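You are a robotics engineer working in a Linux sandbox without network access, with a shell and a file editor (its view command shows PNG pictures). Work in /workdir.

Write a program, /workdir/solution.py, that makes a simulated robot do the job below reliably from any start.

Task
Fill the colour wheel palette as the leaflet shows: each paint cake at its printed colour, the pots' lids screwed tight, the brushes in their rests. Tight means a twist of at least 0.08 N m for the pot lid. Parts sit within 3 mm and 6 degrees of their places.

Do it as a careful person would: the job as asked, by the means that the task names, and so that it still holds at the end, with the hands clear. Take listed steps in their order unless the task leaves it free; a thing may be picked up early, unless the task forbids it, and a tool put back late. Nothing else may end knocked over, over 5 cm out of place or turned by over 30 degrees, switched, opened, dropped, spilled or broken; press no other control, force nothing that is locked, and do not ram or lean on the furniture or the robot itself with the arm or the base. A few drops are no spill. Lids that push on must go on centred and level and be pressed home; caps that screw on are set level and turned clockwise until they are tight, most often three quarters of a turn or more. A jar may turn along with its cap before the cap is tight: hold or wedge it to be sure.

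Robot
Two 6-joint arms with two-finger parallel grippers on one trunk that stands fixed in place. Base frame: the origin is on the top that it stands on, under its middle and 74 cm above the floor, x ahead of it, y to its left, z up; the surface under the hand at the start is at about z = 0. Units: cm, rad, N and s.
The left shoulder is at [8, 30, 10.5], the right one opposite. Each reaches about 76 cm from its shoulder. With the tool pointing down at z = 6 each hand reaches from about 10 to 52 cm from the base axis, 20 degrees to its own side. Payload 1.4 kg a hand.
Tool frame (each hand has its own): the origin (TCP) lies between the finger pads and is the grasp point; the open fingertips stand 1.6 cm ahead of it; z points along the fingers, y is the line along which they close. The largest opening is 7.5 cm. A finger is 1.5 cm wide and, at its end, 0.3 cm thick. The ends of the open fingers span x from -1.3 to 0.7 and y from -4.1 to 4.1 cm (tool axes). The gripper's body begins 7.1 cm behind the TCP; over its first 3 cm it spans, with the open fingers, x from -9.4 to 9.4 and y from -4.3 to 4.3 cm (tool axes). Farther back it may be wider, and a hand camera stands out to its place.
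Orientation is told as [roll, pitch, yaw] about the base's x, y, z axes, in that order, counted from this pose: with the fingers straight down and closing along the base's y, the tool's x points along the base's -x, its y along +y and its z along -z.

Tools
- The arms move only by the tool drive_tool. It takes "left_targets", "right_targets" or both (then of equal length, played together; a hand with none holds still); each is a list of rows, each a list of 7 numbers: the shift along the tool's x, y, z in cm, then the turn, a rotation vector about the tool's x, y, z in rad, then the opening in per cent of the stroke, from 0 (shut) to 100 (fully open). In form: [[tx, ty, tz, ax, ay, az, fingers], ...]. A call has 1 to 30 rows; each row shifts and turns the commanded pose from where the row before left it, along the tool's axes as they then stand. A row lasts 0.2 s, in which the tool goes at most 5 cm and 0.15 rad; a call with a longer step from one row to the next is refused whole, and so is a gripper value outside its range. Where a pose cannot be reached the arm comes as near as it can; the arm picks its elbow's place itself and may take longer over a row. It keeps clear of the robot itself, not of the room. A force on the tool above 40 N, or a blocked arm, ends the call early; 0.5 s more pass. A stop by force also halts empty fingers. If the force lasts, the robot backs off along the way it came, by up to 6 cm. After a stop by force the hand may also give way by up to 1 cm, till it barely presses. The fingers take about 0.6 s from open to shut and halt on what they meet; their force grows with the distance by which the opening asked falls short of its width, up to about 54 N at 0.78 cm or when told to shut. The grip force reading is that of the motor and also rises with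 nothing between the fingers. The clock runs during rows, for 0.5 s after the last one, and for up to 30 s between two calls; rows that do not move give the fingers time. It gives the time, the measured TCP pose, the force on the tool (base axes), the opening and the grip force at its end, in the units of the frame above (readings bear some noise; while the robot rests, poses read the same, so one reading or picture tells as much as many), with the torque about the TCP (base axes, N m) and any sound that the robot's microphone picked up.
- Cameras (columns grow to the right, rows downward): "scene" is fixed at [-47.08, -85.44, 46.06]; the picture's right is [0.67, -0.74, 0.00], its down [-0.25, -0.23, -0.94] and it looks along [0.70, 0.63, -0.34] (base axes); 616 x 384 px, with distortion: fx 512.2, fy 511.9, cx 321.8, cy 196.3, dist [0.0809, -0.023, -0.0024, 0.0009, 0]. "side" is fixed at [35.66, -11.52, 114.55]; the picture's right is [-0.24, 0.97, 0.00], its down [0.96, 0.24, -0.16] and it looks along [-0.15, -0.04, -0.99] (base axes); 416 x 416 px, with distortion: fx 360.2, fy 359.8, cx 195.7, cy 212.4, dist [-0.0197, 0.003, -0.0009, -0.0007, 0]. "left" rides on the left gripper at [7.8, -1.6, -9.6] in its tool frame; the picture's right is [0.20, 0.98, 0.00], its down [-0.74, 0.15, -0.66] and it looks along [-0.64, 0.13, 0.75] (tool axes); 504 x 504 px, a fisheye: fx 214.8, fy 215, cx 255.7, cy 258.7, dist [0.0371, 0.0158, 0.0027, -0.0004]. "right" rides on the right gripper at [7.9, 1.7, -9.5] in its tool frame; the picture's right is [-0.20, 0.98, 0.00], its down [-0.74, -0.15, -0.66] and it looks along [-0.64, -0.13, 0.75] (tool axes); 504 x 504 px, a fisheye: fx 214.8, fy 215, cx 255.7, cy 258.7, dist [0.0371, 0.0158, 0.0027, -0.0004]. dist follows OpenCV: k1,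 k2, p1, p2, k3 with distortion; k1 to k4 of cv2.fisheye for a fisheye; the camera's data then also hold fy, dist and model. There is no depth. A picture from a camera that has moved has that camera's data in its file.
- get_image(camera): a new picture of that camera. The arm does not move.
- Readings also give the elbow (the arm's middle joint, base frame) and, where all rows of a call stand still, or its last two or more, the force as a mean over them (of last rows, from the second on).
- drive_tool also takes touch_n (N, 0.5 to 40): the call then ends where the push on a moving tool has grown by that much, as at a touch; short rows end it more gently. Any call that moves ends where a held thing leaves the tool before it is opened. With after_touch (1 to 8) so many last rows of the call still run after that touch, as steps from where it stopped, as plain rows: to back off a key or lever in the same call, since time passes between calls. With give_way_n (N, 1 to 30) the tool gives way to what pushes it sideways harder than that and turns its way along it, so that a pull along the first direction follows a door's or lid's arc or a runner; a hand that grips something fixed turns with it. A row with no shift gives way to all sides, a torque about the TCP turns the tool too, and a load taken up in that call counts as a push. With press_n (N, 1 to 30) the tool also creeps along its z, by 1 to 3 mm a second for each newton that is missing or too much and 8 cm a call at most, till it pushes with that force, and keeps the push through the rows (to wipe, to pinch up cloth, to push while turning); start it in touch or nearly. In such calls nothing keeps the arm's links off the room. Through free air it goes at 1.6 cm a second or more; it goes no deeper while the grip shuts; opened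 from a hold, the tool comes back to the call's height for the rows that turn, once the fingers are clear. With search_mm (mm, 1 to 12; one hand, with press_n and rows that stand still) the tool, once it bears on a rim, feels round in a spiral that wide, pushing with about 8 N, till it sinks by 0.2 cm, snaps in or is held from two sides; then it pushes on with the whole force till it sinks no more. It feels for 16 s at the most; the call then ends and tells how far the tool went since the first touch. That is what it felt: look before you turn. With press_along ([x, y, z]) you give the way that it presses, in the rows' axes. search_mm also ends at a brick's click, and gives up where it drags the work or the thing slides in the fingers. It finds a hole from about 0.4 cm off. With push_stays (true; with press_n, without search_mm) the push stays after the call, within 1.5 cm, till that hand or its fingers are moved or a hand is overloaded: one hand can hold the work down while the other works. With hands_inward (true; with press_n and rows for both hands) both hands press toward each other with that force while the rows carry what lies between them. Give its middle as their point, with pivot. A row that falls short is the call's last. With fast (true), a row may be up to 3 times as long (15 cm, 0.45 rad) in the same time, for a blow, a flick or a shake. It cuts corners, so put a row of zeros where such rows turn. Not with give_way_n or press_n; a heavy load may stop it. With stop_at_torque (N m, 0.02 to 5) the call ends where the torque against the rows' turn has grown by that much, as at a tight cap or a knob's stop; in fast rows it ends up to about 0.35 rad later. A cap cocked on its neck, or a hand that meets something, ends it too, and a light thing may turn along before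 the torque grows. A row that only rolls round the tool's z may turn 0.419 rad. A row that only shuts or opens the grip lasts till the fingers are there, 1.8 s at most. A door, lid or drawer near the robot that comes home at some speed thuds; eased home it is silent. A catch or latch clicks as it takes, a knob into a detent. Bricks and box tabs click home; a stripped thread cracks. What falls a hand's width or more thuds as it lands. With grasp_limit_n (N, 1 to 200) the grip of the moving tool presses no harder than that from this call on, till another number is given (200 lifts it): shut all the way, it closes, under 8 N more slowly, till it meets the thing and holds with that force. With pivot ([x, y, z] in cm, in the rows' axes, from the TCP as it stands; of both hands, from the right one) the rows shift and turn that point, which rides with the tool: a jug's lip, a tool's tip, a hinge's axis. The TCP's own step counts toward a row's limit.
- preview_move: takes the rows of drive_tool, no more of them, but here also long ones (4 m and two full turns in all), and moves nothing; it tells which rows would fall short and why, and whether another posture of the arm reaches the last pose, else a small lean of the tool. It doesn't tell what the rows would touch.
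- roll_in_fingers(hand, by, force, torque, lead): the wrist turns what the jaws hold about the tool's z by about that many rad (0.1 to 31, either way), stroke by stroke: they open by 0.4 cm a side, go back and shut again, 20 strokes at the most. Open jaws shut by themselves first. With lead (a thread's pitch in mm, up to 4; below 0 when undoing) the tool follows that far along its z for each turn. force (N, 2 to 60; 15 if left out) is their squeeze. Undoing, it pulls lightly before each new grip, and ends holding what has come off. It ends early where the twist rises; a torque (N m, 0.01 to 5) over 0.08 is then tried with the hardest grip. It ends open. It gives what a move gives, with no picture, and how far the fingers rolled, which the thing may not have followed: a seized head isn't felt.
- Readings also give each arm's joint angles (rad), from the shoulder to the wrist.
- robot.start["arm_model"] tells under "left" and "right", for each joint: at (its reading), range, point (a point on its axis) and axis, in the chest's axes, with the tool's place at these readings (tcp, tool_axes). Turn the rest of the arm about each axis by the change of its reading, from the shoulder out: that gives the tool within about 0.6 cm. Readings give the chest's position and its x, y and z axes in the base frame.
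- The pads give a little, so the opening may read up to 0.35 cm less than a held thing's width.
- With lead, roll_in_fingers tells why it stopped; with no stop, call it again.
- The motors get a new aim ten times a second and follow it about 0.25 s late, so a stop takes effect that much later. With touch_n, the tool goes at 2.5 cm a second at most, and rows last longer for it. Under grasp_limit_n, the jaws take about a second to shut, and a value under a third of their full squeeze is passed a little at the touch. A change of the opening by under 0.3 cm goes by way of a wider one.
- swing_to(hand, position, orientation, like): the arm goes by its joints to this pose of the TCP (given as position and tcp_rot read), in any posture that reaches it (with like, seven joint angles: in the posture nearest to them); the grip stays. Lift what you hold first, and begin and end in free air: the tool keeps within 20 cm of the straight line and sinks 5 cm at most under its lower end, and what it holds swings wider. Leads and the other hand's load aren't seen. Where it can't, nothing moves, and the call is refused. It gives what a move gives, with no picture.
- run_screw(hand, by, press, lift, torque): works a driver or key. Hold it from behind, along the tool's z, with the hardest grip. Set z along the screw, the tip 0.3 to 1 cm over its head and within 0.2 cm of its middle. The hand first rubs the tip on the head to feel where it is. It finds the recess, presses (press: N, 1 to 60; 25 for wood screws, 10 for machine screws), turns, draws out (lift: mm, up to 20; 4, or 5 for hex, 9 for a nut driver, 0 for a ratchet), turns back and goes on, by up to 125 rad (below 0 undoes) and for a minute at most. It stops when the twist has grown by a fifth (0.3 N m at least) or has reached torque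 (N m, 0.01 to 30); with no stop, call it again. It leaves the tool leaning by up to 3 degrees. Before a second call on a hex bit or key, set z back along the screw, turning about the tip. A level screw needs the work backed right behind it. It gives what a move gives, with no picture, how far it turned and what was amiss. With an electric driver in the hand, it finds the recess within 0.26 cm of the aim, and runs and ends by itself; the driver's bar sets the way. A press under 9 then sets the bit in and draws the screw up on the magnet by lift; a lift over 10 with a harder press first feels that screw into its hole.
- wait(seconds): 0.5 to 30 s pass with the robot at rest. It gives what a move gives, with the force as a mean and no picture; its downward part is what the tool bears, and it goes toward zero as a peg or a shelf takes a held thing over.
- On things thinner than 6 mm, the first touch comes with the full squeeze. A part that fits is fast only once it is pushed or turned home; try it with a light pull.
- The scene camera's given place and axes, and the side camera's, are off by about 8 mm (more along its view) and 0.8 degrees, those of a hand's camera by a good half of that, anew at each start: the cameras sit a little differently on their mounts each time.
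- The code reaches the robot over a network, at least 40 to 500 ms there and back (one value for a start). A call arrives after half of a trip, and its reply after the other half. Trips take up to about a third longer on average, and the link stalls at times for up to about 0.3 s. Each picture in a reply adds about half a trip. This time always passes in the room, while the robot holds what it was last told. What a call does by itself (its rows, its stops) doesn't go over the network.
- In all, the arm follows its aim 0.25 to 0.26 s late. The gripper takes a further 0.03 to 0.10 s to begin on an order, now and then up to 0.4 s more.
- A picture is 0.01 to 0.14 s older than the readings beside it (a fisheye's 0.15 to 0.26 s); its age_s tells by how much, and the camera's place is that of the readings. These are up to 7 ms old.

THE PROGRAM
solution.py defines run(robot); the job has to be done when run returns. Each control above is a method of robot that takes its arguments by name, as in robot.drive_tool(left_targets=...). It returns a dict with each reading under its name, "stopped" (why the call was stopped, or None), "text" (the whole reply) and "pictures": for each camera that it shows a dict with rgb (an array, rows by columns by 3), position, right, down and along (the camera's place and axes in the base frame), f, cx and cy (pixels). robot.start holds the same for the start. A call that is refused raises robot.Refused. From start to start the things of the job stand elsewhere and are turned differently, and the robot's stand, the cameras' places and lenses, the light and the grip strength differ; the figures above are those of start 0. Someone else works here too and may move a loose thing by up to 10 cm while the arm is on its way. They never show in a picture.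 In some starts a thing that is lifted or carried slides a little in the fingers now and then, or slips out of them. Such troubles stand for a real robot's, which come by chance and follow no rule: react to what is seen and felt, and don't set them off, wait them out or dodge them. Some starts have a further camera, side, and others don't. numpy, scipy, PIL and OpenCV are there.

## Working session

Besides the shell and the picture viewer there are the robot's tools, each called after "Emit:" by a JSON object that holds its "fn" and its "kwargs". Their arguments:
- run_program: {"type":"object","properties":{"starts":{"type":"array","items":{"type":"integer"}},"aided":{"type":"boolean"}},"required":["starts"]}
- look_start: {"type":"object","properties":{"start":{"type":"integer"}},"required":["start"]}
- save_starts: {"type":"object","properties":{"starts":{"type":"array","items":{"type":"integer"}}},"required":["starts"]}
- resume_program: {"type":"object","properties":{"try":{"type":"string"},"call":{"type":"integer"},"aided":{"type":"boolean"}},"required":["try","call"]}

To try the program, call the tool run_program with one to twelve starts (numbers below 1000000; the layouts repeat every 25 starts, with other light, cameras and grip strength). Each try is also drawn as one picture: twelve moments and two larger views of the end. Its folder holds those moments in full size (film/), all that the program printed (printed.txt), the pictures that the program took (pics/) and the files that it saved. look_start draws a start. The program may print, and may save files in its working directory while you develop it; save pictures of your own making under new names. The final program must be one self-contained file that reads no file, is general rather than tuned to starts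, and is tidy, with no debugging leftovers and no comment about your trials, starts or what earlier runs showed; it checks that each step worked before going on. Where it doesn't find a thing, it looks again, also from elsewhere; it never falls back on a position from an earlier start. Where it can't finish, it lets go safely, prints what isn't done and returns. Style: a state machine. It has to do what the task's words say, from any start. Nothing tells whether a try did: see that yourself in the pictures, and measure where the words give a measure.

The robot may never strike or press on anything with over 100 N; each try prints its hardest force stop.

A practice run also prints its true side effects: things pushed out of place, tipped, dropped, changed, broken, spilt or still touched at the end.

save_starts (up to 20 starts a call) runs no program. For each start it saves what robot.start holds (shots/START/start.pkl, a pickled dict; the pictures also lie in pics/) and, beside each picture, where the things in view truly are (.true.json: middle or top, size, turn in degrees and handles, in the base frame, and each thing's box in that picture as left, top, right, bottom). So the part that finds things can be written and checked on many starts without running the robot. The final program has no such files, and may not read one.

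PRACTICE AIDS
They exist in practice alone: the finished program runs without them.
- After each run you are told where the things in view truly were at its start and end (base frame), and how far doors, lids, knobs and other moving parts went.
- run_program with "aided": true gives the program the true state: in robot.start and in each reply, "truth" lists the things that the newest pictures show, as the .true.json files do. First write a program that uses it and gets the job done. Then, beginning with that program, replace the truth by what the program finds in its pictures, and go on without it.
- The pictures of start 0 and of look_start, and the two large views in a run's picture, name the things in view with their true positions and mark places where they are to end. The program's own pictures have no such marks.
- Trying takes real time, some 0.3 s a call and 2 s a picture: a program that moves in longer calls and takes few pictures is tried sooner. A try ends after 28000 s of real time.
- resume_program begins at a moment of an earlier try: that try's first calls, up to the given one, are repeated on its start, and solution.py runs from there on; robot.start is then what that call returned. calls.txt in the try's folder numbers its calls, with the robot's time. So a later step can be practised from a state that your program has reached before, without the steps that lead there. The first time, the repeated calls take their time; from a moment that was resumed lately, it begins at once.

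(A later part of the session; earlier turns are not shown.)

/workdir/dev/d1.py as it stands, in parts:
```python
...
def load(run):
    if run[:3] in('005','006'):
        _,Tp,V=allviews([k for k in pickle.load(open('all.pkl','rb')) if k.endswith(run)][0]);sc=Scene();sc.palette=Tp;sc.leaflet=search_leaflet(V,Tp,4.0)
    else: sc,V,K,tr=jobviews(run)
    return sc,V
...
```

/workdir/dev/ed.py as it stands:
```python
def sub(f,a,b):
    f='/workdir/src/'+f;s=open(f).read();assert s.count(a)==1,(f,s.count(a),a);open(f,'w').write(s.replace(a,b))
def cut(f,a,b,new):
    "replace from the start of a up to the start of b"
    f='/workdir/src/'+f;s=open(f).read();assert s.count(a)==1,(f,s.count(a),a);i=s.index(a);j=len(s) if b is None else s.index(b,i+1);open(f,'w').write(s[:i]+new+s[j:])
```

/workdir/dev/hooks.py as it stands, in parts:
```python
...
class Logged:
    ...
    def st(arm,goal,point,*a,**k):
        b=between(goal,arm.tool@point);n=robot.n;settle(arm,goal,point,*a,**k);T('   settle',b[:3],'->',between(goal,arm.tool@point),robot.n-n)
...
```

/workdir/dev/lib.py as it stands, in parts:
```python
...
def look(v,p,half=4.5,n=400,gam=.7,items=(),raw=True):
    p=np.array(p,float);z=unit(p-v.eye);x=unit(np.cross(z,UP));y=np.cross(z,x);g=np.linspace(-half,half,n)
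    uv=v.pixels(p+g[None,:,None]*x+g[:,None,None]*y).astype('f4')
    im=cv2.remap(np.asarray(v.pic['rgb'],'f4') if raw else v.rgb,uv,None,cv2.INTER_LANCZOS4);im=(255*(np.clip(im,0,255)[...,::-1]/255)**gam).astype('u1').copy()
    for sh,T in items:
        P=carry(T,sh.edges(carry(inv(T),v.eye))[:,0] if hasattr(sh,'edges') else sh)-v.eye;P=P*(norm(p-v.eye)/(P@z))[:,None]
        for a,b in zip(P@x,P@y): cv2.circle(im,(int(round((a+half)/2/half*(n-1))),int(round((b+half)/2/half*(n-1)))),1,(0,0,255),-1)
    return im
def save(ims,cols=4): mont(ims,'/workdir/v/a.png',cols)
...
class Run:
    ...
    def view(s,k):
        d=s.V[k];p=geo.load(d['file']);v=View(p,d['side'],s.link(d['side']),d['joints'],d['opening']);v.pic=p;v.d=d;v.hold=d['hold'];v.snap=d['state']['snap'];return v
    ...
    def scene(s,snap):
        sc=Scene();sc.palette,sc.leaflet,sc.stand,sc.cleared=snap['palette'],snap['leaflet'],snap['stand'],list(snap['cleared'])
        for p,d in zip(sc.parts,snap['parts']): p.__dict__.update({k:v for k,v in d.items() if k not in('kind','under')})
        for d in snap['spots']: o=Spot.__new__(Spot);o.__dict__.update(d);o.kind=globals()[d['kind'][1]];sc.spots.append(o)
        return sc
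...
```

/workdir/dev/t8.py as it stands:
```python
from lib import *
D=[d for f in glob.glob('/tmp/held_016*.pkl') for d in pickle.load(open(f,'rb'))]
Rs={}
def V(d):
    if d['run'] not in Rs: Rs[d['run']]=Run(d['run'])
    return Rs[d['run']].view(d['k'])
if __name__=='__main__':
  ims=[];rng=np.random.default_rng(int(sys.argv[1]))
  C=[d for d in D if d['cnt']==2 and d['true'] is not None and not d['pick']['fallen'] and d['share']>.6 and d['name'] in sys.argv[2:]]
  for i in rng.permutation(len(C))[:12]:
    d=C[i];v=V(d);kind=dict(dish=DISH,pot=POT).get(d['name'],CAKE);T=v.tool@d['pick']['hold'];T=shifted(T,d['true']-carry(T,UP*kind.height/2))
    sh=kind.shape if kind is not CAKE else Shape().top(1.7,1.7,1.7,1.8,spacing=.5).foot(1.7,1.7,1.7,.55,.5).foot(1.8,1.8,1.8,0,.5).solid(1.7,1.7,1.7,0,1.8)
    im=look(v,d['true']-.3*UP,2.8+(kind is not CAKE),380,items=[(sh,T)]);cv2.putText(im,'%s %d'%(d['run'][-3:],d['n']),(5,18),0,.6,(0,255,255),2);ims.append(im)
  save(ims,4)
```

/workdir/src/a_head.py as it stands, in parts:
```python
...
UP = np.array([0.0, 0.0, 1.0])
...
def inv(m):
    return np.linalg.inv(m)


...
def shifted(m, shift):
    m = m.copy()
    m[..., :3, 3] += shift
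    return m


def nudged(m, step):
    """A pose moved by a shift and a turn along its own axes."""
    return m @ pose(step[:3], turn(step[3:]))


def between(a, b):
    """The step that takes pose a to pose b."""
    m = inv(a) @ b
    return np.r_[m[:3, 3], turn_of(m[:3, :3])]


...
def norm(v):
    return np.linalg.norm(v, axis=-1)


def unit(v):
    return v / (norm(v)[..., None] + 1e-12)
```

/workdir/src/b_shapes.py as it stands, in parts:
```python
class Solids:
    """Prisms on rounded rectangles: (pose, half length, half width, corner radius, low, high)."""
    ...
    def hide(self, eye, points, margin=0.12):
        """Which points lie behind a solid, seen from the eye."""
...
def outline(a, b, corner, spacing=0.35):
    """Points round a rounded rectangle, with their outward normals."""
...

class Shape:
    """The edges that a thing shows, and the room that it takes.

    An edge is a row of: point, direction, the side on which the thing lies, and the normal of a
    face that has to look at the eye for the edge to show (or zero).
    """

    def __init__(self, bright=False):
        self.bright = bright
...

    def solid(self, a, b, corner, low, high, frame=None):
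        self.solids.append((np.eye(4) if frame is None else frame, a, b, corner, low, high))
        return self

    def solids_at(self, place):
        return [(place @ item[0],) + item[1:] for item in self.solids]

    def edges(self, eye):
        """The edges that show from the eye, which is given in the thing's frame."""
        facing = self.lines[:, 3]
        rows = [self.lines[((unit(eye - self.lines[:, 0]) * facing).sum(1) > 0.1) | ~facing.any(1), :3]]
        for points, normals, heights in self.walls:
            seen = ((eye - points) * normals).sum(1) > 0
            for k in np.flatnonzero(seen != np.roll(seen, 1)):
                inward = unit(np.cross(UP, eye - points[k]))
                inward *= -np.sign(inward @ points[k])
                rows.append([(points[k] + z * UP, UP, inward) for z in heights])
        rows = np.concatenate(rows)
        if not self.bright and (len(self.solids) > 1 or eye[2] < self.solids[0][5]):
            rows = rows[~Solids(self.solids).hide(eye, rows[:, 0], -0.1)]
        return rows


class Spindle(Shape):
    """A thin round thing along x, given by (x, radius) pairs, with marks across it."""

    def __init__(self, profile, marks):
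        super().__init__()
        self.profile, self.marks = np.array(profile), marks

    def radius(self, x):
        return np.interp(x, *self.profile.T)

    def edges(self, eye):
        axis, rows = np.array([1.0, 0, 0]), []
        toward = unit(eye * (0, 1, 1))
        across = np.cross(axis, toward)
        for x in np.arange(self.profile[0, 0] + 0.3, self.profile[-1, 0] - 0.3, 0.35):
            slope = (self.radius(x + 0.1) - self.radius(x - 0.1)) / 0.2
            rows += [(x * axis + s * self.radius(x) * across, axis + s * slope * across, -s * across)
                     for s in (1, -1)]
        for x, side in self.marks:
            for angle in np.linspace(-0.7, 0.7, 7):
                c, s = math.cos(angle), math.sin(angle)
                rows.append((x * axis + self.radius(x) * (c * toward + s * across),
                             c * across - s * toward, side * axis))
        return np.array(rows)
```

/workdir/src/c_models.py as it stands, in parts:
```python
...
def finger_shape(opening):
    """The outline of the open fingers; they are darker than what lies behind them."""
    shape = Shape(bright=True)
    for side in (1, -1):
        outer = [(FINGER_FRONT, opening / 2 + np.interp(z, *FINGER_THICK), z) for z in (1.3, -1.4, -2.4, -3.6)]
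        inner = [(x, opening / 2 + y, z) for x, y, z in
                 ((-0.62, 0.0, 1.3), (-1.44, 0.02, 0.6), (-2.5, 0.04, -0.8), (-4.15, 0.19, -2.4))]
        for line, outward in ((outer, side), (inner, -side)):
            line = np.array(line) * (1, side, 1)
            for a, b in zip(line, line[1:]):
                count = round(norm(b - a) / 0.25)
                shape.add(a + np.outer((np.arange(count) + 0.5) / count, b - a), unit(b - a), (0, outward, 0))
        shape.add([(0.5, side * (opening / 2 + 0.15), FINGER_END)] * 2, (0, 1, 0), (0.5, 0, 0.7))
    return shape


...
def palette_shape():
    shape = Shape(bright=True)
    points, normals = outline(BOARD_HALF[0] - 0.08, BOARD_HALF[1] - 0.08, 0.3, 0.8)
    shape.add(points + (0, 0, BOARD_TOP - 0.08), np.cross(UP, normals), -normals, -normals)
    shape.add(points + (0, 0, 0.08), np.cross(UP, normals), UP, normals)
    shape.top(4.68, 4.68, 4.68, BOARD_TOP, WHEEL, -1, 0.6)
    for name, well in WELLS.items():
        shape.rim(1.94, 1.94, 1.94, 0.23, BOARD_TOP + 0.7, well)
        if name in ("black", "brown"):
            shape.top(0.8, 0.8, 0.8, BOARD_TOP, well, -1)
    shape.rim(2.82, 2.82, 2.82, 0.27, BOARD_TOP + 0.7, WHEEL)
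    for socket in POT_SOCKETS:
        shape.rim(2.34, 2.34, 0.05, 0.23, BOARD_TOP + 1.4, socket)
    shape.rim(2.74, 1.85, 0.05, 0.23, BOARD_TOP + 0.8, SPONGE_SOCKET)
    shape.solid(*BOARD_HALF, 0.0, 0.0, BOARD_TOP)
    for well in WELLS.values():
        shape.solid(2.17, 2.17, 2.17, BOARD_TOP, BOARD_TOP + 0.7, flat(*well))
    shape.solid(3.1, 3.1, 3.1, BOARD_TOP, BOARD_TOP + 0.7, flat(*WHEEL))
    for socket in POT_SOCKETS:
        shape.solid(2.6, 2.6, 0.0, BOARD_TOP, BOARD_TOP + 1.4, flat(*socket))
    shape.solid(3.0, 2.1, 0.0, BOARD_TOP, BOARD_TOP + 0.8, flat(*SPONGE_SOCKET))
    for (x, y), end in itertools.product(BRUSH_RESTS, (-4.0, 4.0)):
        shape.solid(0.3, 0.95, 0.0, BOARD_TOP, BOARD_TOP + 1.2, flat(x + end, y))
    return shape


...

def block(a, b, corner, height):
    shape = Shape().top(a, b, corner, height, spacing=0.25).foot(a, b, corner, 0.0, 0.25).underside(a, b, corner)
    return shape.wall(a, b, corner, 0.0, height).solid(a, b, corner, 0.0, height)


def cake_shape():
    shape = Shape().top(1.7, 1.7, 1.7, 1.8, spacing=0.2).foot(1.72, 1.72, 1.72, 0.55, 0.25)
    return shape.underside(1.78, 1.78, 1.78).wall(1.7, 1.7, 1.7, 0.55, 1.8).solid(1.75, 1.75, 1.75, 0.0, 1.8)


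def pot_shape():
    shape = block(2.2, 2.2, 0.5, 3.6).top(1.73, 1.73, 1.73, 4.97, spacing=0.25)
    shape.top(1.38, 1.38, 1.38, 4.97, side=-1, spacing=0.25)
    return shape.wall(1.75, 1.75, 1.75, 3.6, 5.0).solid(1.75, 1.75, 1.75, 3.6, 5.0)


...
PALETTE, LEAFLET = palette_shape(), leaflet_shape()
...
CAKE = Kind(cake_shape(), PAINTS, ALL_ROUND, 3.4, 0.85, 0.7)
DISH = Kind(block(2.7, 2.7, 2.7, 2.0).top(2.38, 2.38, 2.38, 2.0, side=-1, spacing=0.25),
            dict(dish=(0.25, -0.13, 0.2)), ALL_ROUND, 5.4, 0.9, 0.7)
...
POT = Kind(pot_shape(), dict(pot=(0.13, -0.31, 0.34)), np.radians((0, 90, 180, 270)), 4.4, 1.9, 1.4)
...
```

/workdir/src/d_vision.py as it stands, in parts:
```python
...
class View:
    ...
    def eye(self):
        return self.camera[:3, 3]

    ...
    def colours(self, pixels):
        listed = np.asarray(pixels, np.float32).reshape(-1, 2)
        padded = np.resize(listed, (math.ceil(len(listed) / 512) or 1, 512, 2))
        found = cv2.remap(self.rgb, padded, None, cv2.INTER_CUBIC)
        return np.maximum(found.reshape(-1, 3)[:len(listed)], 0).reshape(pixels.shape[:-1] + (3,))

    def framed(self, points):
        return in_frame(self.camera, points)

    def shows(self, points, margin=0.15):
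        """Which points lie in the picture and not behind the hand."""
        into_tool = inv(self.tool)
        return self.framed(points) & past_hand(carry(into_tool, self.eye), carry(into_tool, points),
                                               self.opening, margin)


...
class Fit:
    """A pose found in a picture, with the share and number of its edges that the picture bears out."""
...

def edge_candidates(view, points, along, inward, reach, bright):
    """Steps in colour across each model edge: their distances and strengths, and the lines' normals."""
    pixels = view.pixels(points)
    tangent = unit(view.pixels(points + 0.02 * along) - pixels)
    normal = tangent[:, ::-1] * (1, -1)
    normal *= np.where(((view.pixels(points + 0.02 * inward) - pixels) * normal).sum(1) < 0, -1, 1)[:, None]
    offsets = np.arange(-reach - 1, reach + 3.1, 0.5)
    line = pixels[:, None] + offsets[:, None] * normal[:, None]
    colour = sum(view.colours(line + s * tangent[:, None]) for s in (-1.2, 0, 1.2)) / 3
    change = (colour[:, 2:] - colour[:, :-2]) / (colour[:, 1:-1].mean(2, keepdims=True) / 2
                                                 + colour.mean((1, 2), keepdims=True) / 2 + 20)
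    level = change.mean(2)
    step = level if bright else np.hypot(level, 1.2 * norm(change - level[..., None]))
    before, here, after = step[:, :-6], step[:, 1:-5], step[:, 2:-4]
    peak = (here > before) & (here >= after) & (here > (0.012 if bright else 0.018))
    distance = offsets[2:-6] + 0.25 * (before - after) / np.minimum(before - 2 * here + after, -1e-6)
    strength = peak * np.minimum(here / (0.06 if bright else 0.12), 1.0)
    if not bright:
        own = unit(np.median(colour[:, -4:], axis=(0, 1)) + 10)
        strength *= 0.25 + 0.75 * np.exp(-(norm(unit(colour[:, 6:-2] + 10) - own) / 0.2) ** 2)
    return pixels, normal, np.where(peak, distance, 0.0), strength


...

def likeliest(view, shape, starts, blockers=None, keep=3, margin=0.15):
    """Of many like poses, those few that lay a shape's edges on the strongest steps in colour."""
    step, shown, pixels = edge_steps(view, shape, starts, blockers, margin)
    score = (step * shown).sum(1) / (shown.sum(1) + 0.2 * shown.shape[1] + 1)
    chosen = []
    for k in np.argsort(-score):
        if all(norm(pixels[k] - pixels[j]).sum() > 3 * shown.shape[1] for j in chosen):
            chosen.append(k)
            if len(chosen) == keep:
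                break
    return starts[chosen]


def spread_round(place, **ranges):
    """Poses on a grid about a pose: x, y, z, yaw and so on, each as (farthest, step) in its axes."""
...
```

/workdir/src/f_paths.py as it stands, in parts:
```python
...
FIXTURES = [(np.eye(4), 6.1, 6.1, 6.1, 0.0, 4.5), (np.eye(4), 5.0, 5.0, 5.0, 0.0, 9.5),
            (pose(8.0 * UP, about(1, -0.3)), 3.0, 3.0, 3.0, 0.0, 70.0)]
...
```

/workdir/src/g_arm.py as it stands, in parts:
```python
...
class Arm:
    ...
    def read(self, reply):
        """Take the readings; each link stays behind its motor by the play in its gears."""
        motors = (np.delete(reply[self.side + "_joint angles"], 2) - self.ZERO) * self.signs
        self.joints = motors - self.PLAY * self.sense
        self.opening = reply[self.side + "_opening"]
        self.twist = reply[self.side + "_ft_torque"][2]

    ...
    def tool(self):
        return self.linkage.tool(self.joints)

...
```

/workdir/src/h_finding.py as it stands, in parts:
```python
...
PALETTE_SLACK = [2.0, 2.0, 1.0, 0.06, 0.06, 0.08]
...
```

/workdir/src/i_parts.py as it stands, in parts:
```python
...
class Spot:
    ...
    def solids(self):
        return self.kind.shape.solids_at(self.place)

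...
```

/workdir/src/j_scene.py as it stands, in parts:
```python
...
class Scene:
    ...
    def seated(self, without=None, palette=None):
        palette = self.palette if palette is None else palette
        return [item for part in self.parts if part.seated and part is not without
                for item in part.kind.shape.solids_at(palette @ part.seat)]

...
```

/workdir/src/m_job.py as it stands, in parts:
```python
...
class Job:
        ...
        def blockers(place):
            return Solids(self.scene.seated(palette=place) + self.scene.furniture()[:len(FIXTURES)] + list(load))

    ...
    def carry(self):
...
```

View /workdir/v/a.png

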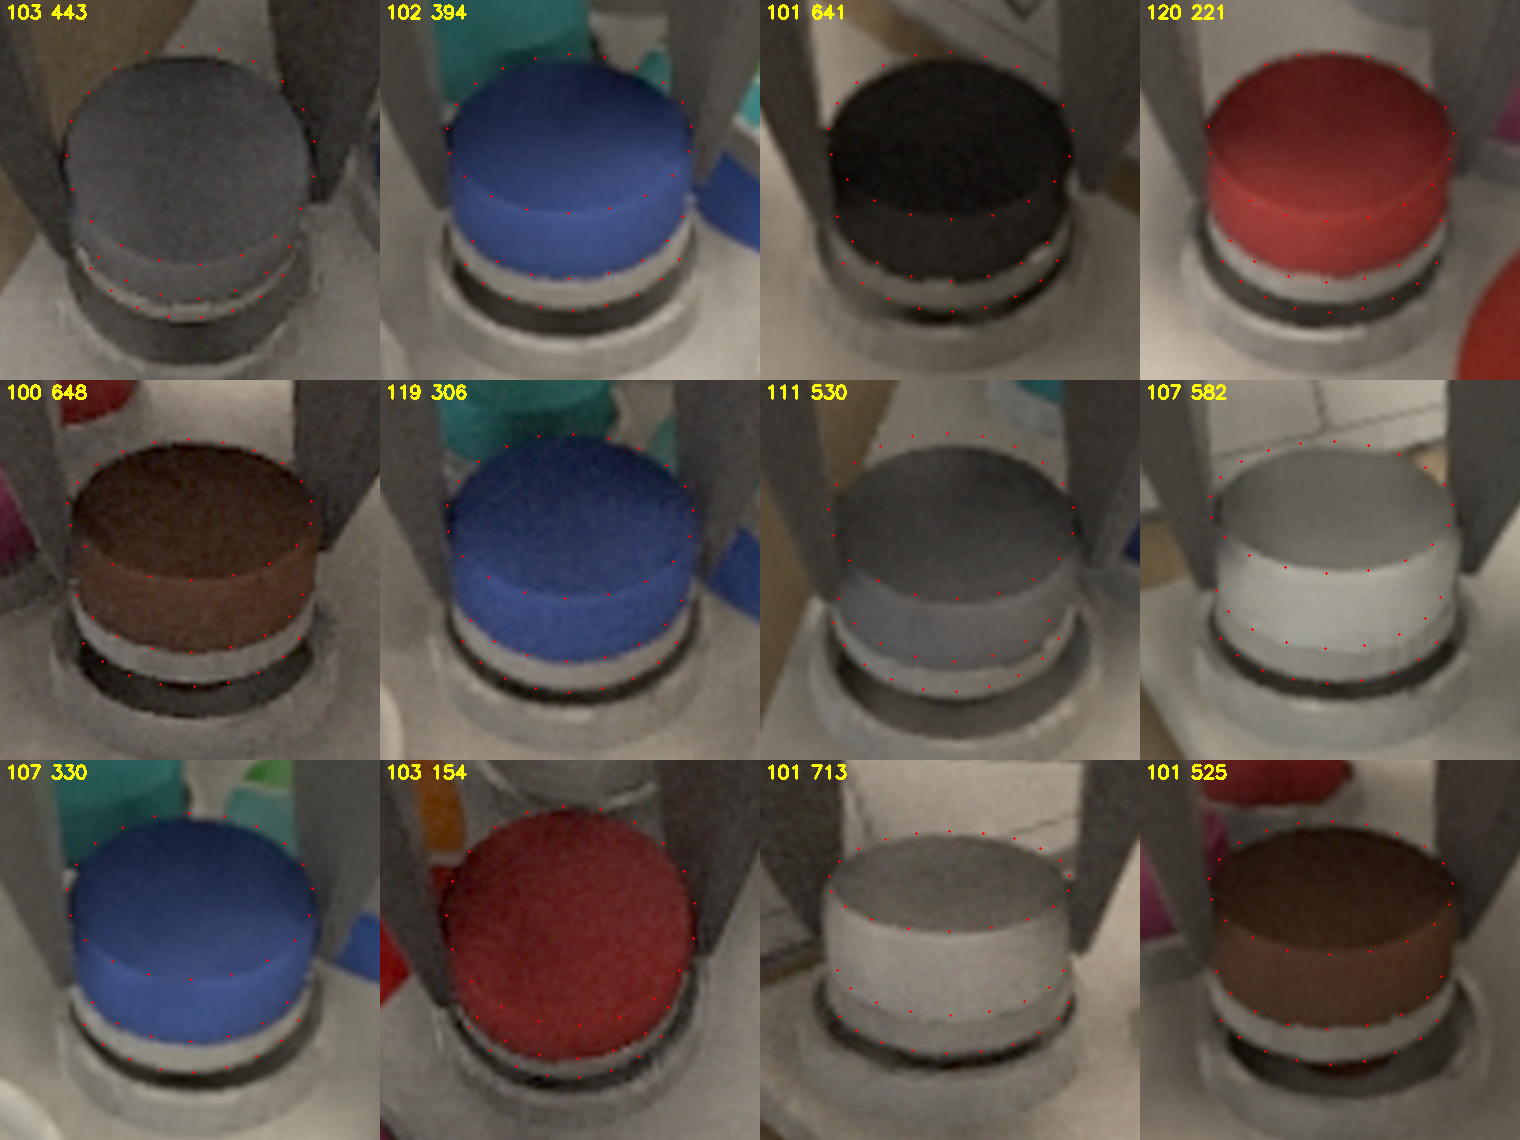

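```bash
cd /workdir/dev && cp -r ../src /tmp/src_016 && python - <<'E'
from ed import *
cut('b_shapes.py','class Shape:','    def solid(self, a, b','''CONTOUR, CREASE, PALE = np.eye(3)


class Shape:
    """The edges that a thing shows, and the room that it takes.

    An edge is a row of five vectors: a point; the direction; the side on which the thing lies, as long
    as the thing is wide there; its look; and the normal of a face that has to be turned to the eye, if any.
    A contour has the thing's colour on the inner side, a crease on both; a pale edge is lighter inside.
    """

    def __init__(self, look=CONTOUR):
        self.look = look
        self.lines = np.zeros((0, 5, 3))
        self.walls, self.solids = [], []

    def add(self, points, along, inward, facing=(0, 0, 0), look=None):
        rows = np.broadcast_arrays(points, along, inward, self.look if look is None else look, facing)
        self.lines = np.concatenate([self.lines, np.stack(rows, -2).reshape(-1, 5, 3)])
        return self

    def top(self, a, b, corner, z, at=(0, 0), inward=1.0, spacing=0.25):
        points, normals = outline(a, b, corner, spacing)
        return self.add(points + (*at, z), np.cross(UP, normals), -inward * normals)

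    def foot(self, a, b, corner, z, look=None):
        points, normals = outline(a, b, corner, 0.25)
        return self.add(points + (0, 0, z), np.cross(UP, normals), UP if look is None else UP / 3, normals, look)

    def underside(self, a, b, corner):
        points, normals = outline(a, b, corner, 0.25)
        return self.add(points, np.cross(UP, normals), -normals, -UP)

    def rim(self, a, b, corner, wall, z, at=(0, 0)):
        self.top(a, b, corner, z, at, -wall, 0.5)
        return self.top(a + wall, b + wall, corner + wall, z, at, wall, 0.5)

    def wall(self, a, b, corner, low, high):
        self.walls.append((*outline(a, b, corner, 0.05), np.arange(low + 0.2, high - 0.1, 0.25)))
        return self

''')
cut('b_shapes.py','''        facing = self.lines[:, 3]
''','class Spindle','''        facing = self.lines[:, 4]
        rows = self.lines[((unit(eye - self.lines[:, 0]) * facing).sum(1) > 0.1) | ~facing.any(1), :4]
        if self.look is PALE:
            return rows
        near_side = (rows[:, 2, 2] == 0) & ((unit(eye - rows[:, 0]) * rows[:, 2]).sum(1) < -0.15)
        rows[near_side, 3] = CREASE
        rows = [rows]
        for points, normals, heights in self.walls:
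            seen = ((eye - points) * normals).sum(1) > 0
            for k in np.flatnonzero(seen != np.roll(seen, 1)):
                inward = unit(np.cross(UP, eye - points[k]))
                inward *= -np.sign(inward @ points[k])
                rows.append([(points[k] + z * UP, UP, inward, CONTOUR) for z in heights])
        rows = np.concatenate(rows)
        if len(self.solids) > 1 or eye[2] < self.solids[0][5]:
            rows = rows[~Solids(self.solids).hide(eye, rows[:, 0], -0.1)]
        return rows


''')
sub('b_shapes.py','''axis + s * slope * across, -s * across)
''','''axis + s * slope * across, -s * across, CONTOUR)
''')
sub('b_shapes.py','c * across - s * toward, side * axis))','c * across - s * toward, side * axis, CONTOUR))')
s=open('/workdir/src/c_models.py').read()
s=s.replace('Shape(bright=True)','Shape(PALE)').replace('WHEEL, -1, 0.6)','WHEEL, -0.5, 0.6)').replace('BOARD_TOP, well, -1)','BOARD_TOP, well, -0.5, 0.35)')
s=s.replace('Shape().top(a, b, corner, height, spacing=0.25).foot(a, b, corner, 0.0, 0.25)','Shape().top(a, b, corner, height).foot(a, b, corner, 0.0)')
s=s.replace('Shape().top(1.7, 1.7, 1.7, 1.8, spacing=0.2).foot(1.72, 1.72, 1.72, 0.55, 0.25)','Shape().top(1.7, 1.7, 1.7, 1.8).foot(1.7, 1.7, 1.7, 0.55).foot(1.8, 1.8, 1.8, 0.0, PALE)')
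s=s.replace(', side=-1, spacing=0.25)',', inward=-0.35)').replace('4.97, spacing=0.25)','4.97)')
s=s.replace("np.cross(UP, normals), -normals, -normals)","np.cross(UP, normals), -3 * normals, -normals)")
open('/workdir/src/c_models.py','w').write(s)
cut('d_vision.py','def edge_candidates','def likeliest','''def edge_lines(view, place, rows):
    """Where model edges lie in a picture: pixels, inward normals, and how well the picture can show each."""
    points = carry(place, rows[:, 0])
    pixels = view.pixels(points)
    along, inward = [view.pixels(carry(place, rows[:, 0] + 0.02 * rows[:, k])) - pixels for k in (1, 2)]
    normal = unit(along)[..., ::-1] * (1, -1)
    width = (inward * normal).sum(-1) / 0.02
    weight = np.minimum(abs(width) / 2.0, 1.0) ** 2 * (1 - 0.6 * rows[:, 3] @ CREASE)
    return pixels, normal * np.sign(width)[..., None], weight


def edge_candidates(view, pixels, normal, looks, reach):
    """Steps in colour across each model edge: their distances, and how much they are like that edge."""
    contour, crease, pale = looks.T[..., None] > 0
    offsets = np.arange(-reach - 3, reach + 3.1, 0.5)
    line = pixels[:, None] + offsets[:, None] * normal[:, None]
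    colour = sum(view.colours(line + s * normal[:, None, ::-1] * (1, -1)) for s in (-1.2, 0, 1.2)) / 3
    change = colour[:, 5:-3] - colour[:, 3:-5]
    lighter = change.mean(2)
    step = np.where(pale, lighter, np.hypot(lighter, 1.2 * norm(change - lighter[..., None])))
    before, here, after = step[:, :-2], step[:, 1:-1], step[:, 2:]
    contrast = here / (colour[:, 5:-5].mean(2) / 2 + colour.mean((1, 2))[:, None] / 2 + 20) * (1 + 0.7 * ~contour)
    peak = (here > before) & (here >= after) & (contrast > 0.02)
    distance = offsets[5:-5] + 0.25 * (before - after) / np.minimum(before - 2 * here + after, -1e-6)
    strength = peak * np.minimum(contrast / 0.11, 1.0)
    if not pale.all():
        own = unit(np.median(colour[~pale[:, 0], -4:], axis=(0, 1)) + 10)
        alike = np.exp(-(norm(unit(colour + 10) - own) / 0.2) ** 2)
        strength *= np.where(pale, 1.0, 0.25 + 0.75 * alike[:, 9:-1]) * np.where(crease, alike[:, 1:-9] ** 2, 1.0)
    return np.where(peak, distance, 0.0), strength


def fit_shape(view, shape, start, slack, blockers=None, reach=6.0, prior=None, margin=0.15):
    """Move a shape from its start till its edges lie on those of the picture.

    slack tells how far it may well be off the prior pose, along and about its own axes.
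    """
    prior = start if prior is None else prior
    stiffness = np.diag(1.0 / np.square(slack))
    place, scales = start, [reach * 0.6 ** k for k in range(6) if reach * 0.6 ** k > 2.2] + [2.0, 2.0]
    for scale in scales:
        rows = shape.edges(carry(inv(place), view.eye))
        points = carry(place, rows[:, 0])
        shown = view.shows(points, margin) if margin is not None else view.framed(points)
        if blockers is not None:
            shown &= ~blockers.hide(view.eye, points)
        if shown.sum() < 10:
            return Fit(start)
        rows, points = rows[shown], points[shown]
        pixels, normal, weight = edge_lines(view, place, rows)
        distance, strength = edge_candidates(view, pixels, normal, rows[:, 3], math.ceil(scale))
        slope = np.stack([((view.pixels(points + 0.01 * axis) - pixels) * normal).sum(1) / 0.01
                          for axis in place[:3, :3].T], 1)
        jacobian = np.c_[slope, np.cross(rows[:, 0], slope)]
        astray, step = between(prior, place), np.zeros(6)
        for width in scale * np.array([0.7, 0.55, 0.45, 0.4]):
            left = distance - (jacobian @ step)[:, None]
            liking = strength * np.exp(-0.5 * (left / width) ** 2)
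            best = liking.argmax(1), np.arange(len(left))
            left, liking = left.T[best], liking.T[best]
            weighted = jacobian.T * liking * weight / width ** 2
            hessian = weighted @ jacobian + stiffness
            step += np.linalg.solve(hessian, weighted @ left - stiffness @ (astray + step))
        place = nudged(place, step)
    good = weight @ ((abs(left) < 0.9) & (liking > 0.05))
    return Fit(place, good / weight.sum(), good, np.sqrt(np.diag(np.linalg.inv(hessian))))


def edge_steps(view, shape, starts, blockers=None, margin=0.15):
    """For many like poses: the step in colour across each edge, how well it shows, and its pixel."""
    middle = starts[len(starts) // 2]
    rows = shape.edges(carry(inv(middle), view.eye))
    if blockers is not None:
        rows = rows[~blockers.hide(view.eye, carry(middle, rows[:, 0]))]
    rows = rows[::max(1, len(rows) // 200)]
    points = carry(starts, rows[:, 0])
    pixels, normal, weight = edge_lines(view, starts, rows)
    inside, outside = view.colours(pixels + 1.3 * normal), view.colours(pixels - 1.3 * normal)
    change = (inside - outside) / ((inside + outside).mean(-1, keepdims=True) / 2 + 20)
    step = np.clip(np.where(rows[:, 3] @ PALE > 0, change.mean(-1), norm(change) / 2) / 0.15, -0.5, 1)
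    return step, weight * (view.shows(points, margin) if margin is not None else view.framed(points)), pixels


''')
E
cat > t9.py <<'E'
from t8 import *
import collections;G=collections.defaultdict(list)
C=[d for d in D if d['cnt'] in(1,2) and d['true'] is not None and not d['pick']['fallen'] and d['share']>.62 and d['t']['tilt']<3 and d['run'][-3:]!='105']
for d in C:
    v=V(d);kind=dict(dish=DISH,pot=POT).get(d['name'],CAKE);sc=Rs[d['run']].scene(v.snap)
    f=fit_shape(v,PALETTE,d['pal'],PALETTE_SLACK,Solids(sc.seated()+FIXTURES+kind.shape.solids_at(v.tool@v.hold)),3.)
    true=carry(f.place@inv(d['pal']),d['true'])
    T=v.tool@d['pick']['hold'];T=shifted(T,true-carry(T,UP*kind.height/2))
    rows=kind.shape.edges(carry(inv(T),v.eye));rows=rows[v.shows(carry(T,rows[:,0]),.05)]
    px,nm,w=edge_lines(v,T,rows);dist,st=edge_candidates(v,px,nm,rows[:,3],2);j=(st*np.exp(-dist**2/2)).argmax(1);i=np.arange(len(j));dist,st=dist[i,j],st[i,j]
    cm=dist*norm(carry(T,rows[:,0])-v.eye)/215
    for z in np.unique(rows[rows[:,1,2]==0,0,2].round(2)):
      for lk in range(3):
        m=(abs(rows[:,0,2]-z)<.01)&(rows[:,3,lk]>0)&(rows[:,1,2]==0)&(st>.1)
        if kind is not CAKE:
          rad=norm(rows[:,0,:2]);inner=(rows[:,0]*rows[:,2]).sum(1)>0
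          for q in (0,1):
            if (m&(inner==q)).sum()>3: G[d['name'],z,lk,q].append(np.median(cm[m&(inner==q)]))
        elif m.sum()>3: G[dict(black='dark',brown='dark',white='white',grey='grey').get(d['name'],'col'),z,lk].append(np.median(cm[m]))
    m=(rows[:,1,2]!=0)&(st>.1)
    if m.sum()>2: G[d['name'] if kind is not CAKE else 'col',9,9].append(np.mean(cm[m]))
for k in sorted(G): print(*k,len(G[k]),'inward %.3f sd %.3f'%(np.mean(G[k]),np.std(G[k])))
E
python t9.py
```

```text
col 0.0 2 125 inward 0.034 sd 0.047
col 0.55 0 126 inward -0.035 sd 0.042
col 1.8 0 126 inward 0.049 sd 0.038
col 1.8 1 123 inward 0.019 sd 0.035
col 9 9 183 inward -0.057 sd 0.042
dark 0.0 2 31 inward 0.043 sd 0.036
dark 0.55 0 31 inward -0.026 sd 0.039
dark 1.8 0 31 inward 0.044 sd 0.036
dark 1.8 1 31 inward 0.016 sd 0.029
dish 0.0 0 0 21 inward 0.049 sd 0.027
dish 2.0 0 0 21 inward 0.056 sd 0.033
dish 2.0 0 1 21 inward 0.037 sd 0.025
dish 2.0 1 0 21 inward 0.003 sd 0.039
dish 2.0 1 1 21 inward 0.020 sd 0.050
dish 9 9 21 inward -0.015 sd 0.028
grey 0.0 2 11 inward 0.029 sd 0.035
grey 0.55 0 11 inward -0.041 sd 0.035
grey 1.8 0 11 inward 0.048 sd 0.030
grey 1.8 1 11 inward 0.026 sd 0.044
pot 0.0 0 0 39 inward 0.044 sd 0.044
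pot 3.6 0 0 39 inward -0.007 sd 0.031
pot 3.6 1 0 39 inward 0.025 sd 0.047
pot 4.97 0 0 39 inward 0.027 sd 0.028
pot 4.97 0 1 39 inward -0.009 sd 0.028
pot 4.97 1 0 39 inward 0.013 sd 0.038
pot 4.97 1 1 37 inward 0.053 sd 0.066
pot 9 9 39 inward 0.008 sd 0.020
white 0.0 2 28 inward 0.016 sd 0.048
white 0.55 0 28 inward -0.027 sd 0.043
white 1.8 0 28 inward 0.051 sd 0.037
white 1.8 1 28 inward 0.016 sd 0.039
```

```bash
cd /workdir/dev && python - <<'E'
from ed import *
cut('c_models.py','def block(','def pot_shape','''def block(a, b, corner, height):
    eased = a - 0.03, b - 0.03, corner - 0.03
    shape = Shape().top(*eased, height - 0.03).foot(*eased, 0.03).underside(*eased)
    return shape.wall(a, b, corner, 0.0, height).solid(a, b, corner, 0.0, height)


def cake_shape():
    """A round cake of paint in a low pale pan."""
    shape = Shape().top(1.66, 1.66, 1.66, 1.78).foot(1.72, 1.72, 1.72, 0.52).foot(1.78, 1.78, 1.78, 0.03, PALE)
    return shape.underside(1.78, 1.78, 1.78).wall(1.72, 1.72, 1.72, 0.55, 1.8).solid(1.75, 1.75, 1.75, 0.0, 1.8)


''')
sub('c_models.py','top(2.38, 2.38, 2.38, 2.0,','top(2.41, 2.41, 2.41, 1.97,')
E
cat > t10.py <<'E'
from t8 import *
import collections
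C=[d for d in D if d['true'] is not None and not d['pick']['fallen'] and d['cnt']<100 and d['t']['tilt']<6 and d['run'][-3:]!='105' and d['cnt']<=2]
out=[]
for d in C:
    v=V(d);kind=dict(dish=DISH,pot=POT).get(d['name'],CAKE);sc=Rs[d['run']].scene(v.snap)
    f=fit_shape(v,PALETTE,d['pal'],PALETTE_SLACK,Solids(sc.seated()+FIXTURES+kind.shape.solids_at(v.tool@v.hold)),3.)
    true=carry(f.place@inv(d['pal']),d['true']);T=v.tool@d['pick']['hold'];row=[]
    fw=unit(v.tool[:3,0]*(1,1,0));sd=np.cross(UP,fw)
    for sl,mg in (((.25,.04,.25,.004,.02,.004),.15),((.25,.04,.25,.004,.02,.004),.03),((.25,.06,.25,.01,.06,.004),.03)):
        g=fit_shape(v,kind.shape,T,sl,None,5.,margin=mg)
        if g.share<.7:
            g=max(g,*[fit_shape(v,kind.shape,s,sl,None,4.,T,mg) for s in likeliest(v,kind.shape,spread_round(T,x=(1.2,.15),z=(.6,.3)))],key=lambda f:f.share)
        e=true-carry(g.place,UP*(kind.height+.02)/2);row.append((e@fw,e@sd,e[2],g.share))
    out.append((d['run'][-3:],d['n'],d['name'],math.degrees(math.asin(v.tool[2,0])),f.share,f.count,np.array(row)))
pickle.dump(out,open('/tmp/t10.pkl','wb'))
for nm in (('grey',),('white',),('black','brown'),'pink red orange yellow green teal blue purple'.split(),('dish',),('pot',)):
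    a=np.array([o[-1] for o in out if o[2] in nm]);print(nm[0],len(a))
    for j in range(a.shape[1]): print('   mean',a[:,j].mean(0).round(2),'sd',a[:,j].std(0).round(3),'max',abs(a[:,j,:3]).max(0).round(2),'min share %.2f'%a[:,j,3].min())
print(np.percentile([o[4] for o in out],[0,1,5,25,50]),np.percentile([o[5] for o in out],[0,1,5,25,50]))
E
python t10.py
```

```text
grey 24
   mean [-0.06 -0.02  0.    0.95] sd [0.061 0.041 0.042 0.033] max [0.18 0.11 0.1 ] min share 0.88
   mean [-0.07 -0.02 -0.    0.92] sd [0.063 0.042 0.037 0.032] max [0.18 0.1  0.08] min share 0.82
   mean [-0.08 -0.02 -0.01  0.93] sd [0.068 0.042 0.04  0.026] max [0.21 0.1  0.11] min share 0.86
white 41
   mean [-0.1  -0.   -0.09  0.89] sd [0.152 0.043 0.148 0.102] max [0.47 0.09 0.54] min share 0.68
   mean [-0.1  -0.   -0.08  0.88] sd [0.138 0.042 0.128 0.084] max [0.45 0.09 0.51] min share 0.71
   mean [-0.11  0.   -0.09  0.89] sd [0.145 0.041 0.138 0.07 ] max [0.45 0.1  0.52] min share 0.72
black 55
   mean [ 0.02 -0.    0.01  0.96] sd [0.09  0.046 0.044 0.044] max [0.32 0.1  0.12] min share 0.71
   mean [ 0.01 -0.   -0.    0.92] sd [0.088 0.042 0.045 0.045] max [0.28 0.09 0.13] min share 0.68
   mean [-0.   -0.   -0.01  0.93] sd [0.095 0.042 0.047 0.043] max [0.27 0.09 0.14] min share 0.69
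pink 191
   mean [ 0.02 -0.01  0.02  0.95] sd [0.068 0.043 0.054 0.05 ] max [0.25 0.13 0.29] min share 0.71
   mean [ 0.01 -0.01  0.01  0.94] sd [0.065 0.043 0.045 0.046] max [0.27 0.13 0.22] min share 0.72
   mean [-0.   -0.01  0.    0.94] sd [0.069 0.047 0.08  0.039] max [0.28 0.18 0.53] min share 0.76
dish 29
   mean [0.12 0.02 0.11 0.79] sd [0.117 0.165 0.075 0.073] max [0.48 0.63 0.29] min share 0.64
   mean [0.11 0.02 0.11 0.79] sd [0.114 0.165 0.074 0.068] max [0.44 0.62 0.27] min share 0.62
   mean [0.11 0.02 0.11 0.79] sd [0.107 0.167 0.073 0.067] max [0.46 0.63 0.28] min share 0.68
pot 42
   mean [0.01 0.01 0.   0.79] sd [0.14  0.05  0.063 0.07 ] max [0.78 0.11 0.18] min share 0.57
   mean [ 0.01  0.01 -0.    0.78] sd [0.142 0.051 0.064 0.078] max [0.77 0.12 0.19] min share 0.55
   mean [ 0.03  0.01 -0.    0.79] sd [0.096 0.05  0.062 0.056] max [0.34 0.12 0.16] min share 0.67
[0.28  0.585 0.694 0.765 0.813] [ 89.364 163.986 198.337 267.354 333.803]
```

```bash
cd /workdir/dev && cat > t11.py <<'E'
from t8 import *
out=pickle.load(open('/tmp/t10.pkl','rb'));out.sort(key=lambda o:-norm(o[-1][0,:3]));ims=[];seen=set()
for o in out:
    if (o[0],o[2]) in seen: continue
    seen.add((o[0],o[2]))
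    d=next(d for d in D if d['run'][-3:]==o[0] and d['n']==o[1]);v=V(d);kind=dict(dish=DISH,pot=POT).get(d['name'],CAKE);T=v.tool@d['pick']['hold']
    g=fit_shape(v,kind.shape,T,(.25,.04,.25,.004,.02,.004),None,5.)
    im=look(v,d['true']-.3*UP,3+(kind is not CAKE),380,items=[(kind.shape,g.place),(PALETTE,d['pal'])]);cv2.putText(im,'%s %d'%(d['run'][-3:],d['n']),(5,18),0,.6,(0,255,255),2);ims.append(im)
    print(o[:3],'pitch %d pal %.2f'%(o[3],o[4]),o[-1][0].round(2),'tilt',d['t']['tilt'],between(T,g.place)[:3].round(2))
    if len(ims)==12: break
save(ims,4)
E
python t11.py
```

```text
('120', 1571, 'dish') pitch -30 pal 0.28 [0.48 0.63 0.29 0.76] tilt 3 [ 0.17  0.06 -0.01]
('111', 962, 'pot') pitch -31 pal 0.76 [-0.78  0.11 -0.1   0.57] tilt 3 [ 0.05 -0.02 -0.18]
('120', 1331, 'white') pitch 9 pal 0.90 [-0.47  0.07 -0.5   0.83] tilt 1 [-0.27  0.06  0.42]
('104', 704, 'dish') pitch -29 pal 0.80 [ 0.31 -0.02  0.17  0.64] tilt 3 [-0.24 -0.    0.18]
('104', 562, 'black') pitch -44 pal 0.67 [ 0.32 -0.05  0.08  0.71] tilt 0 [ 0.09 -0.01  0.14]
('100', 153, 'red') pitch 24 pal 0.96 [-0.03  0.03 -0.29  0.71] tilt 5 [0.06 0.01 0.  ]
('120', 471, 'green') pitch -11 pal 0.79 [-0.25 -0.12  0.01  0.96] tilt 3 [-0.11 -0.02  0.24]
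('100', 745, 'dish') pitch -32 pal 0.73 [0.23 0.01 0.1  0.74] tilt 1 [ 0.35 -0.05  0.04]
('108', 824, 'dish') pitch -31 pal 0.72 [ 0.2  -0.03  0.13  0.84] tilt 2 [-0.34 -0.04  0.37]
('120', 1021, 'purple') pitch -30 pal 0.53 [ 0.23  0.08 -0.02  1.  ] tilt 2 [0.12 0.05 0.04]
('119', 532, 'white') pitch -29 pal 0.60 [-0.2   0.08 -0.09  0.95] tilt 1 [-0.35 -0.05  0.3 ]
('102', 580, 'dish') pitch -5 pal 0.83 [ 0.08 -0.01  0.21  0.86] tilt 2 [ 0.2  -0.02  0.01]
```

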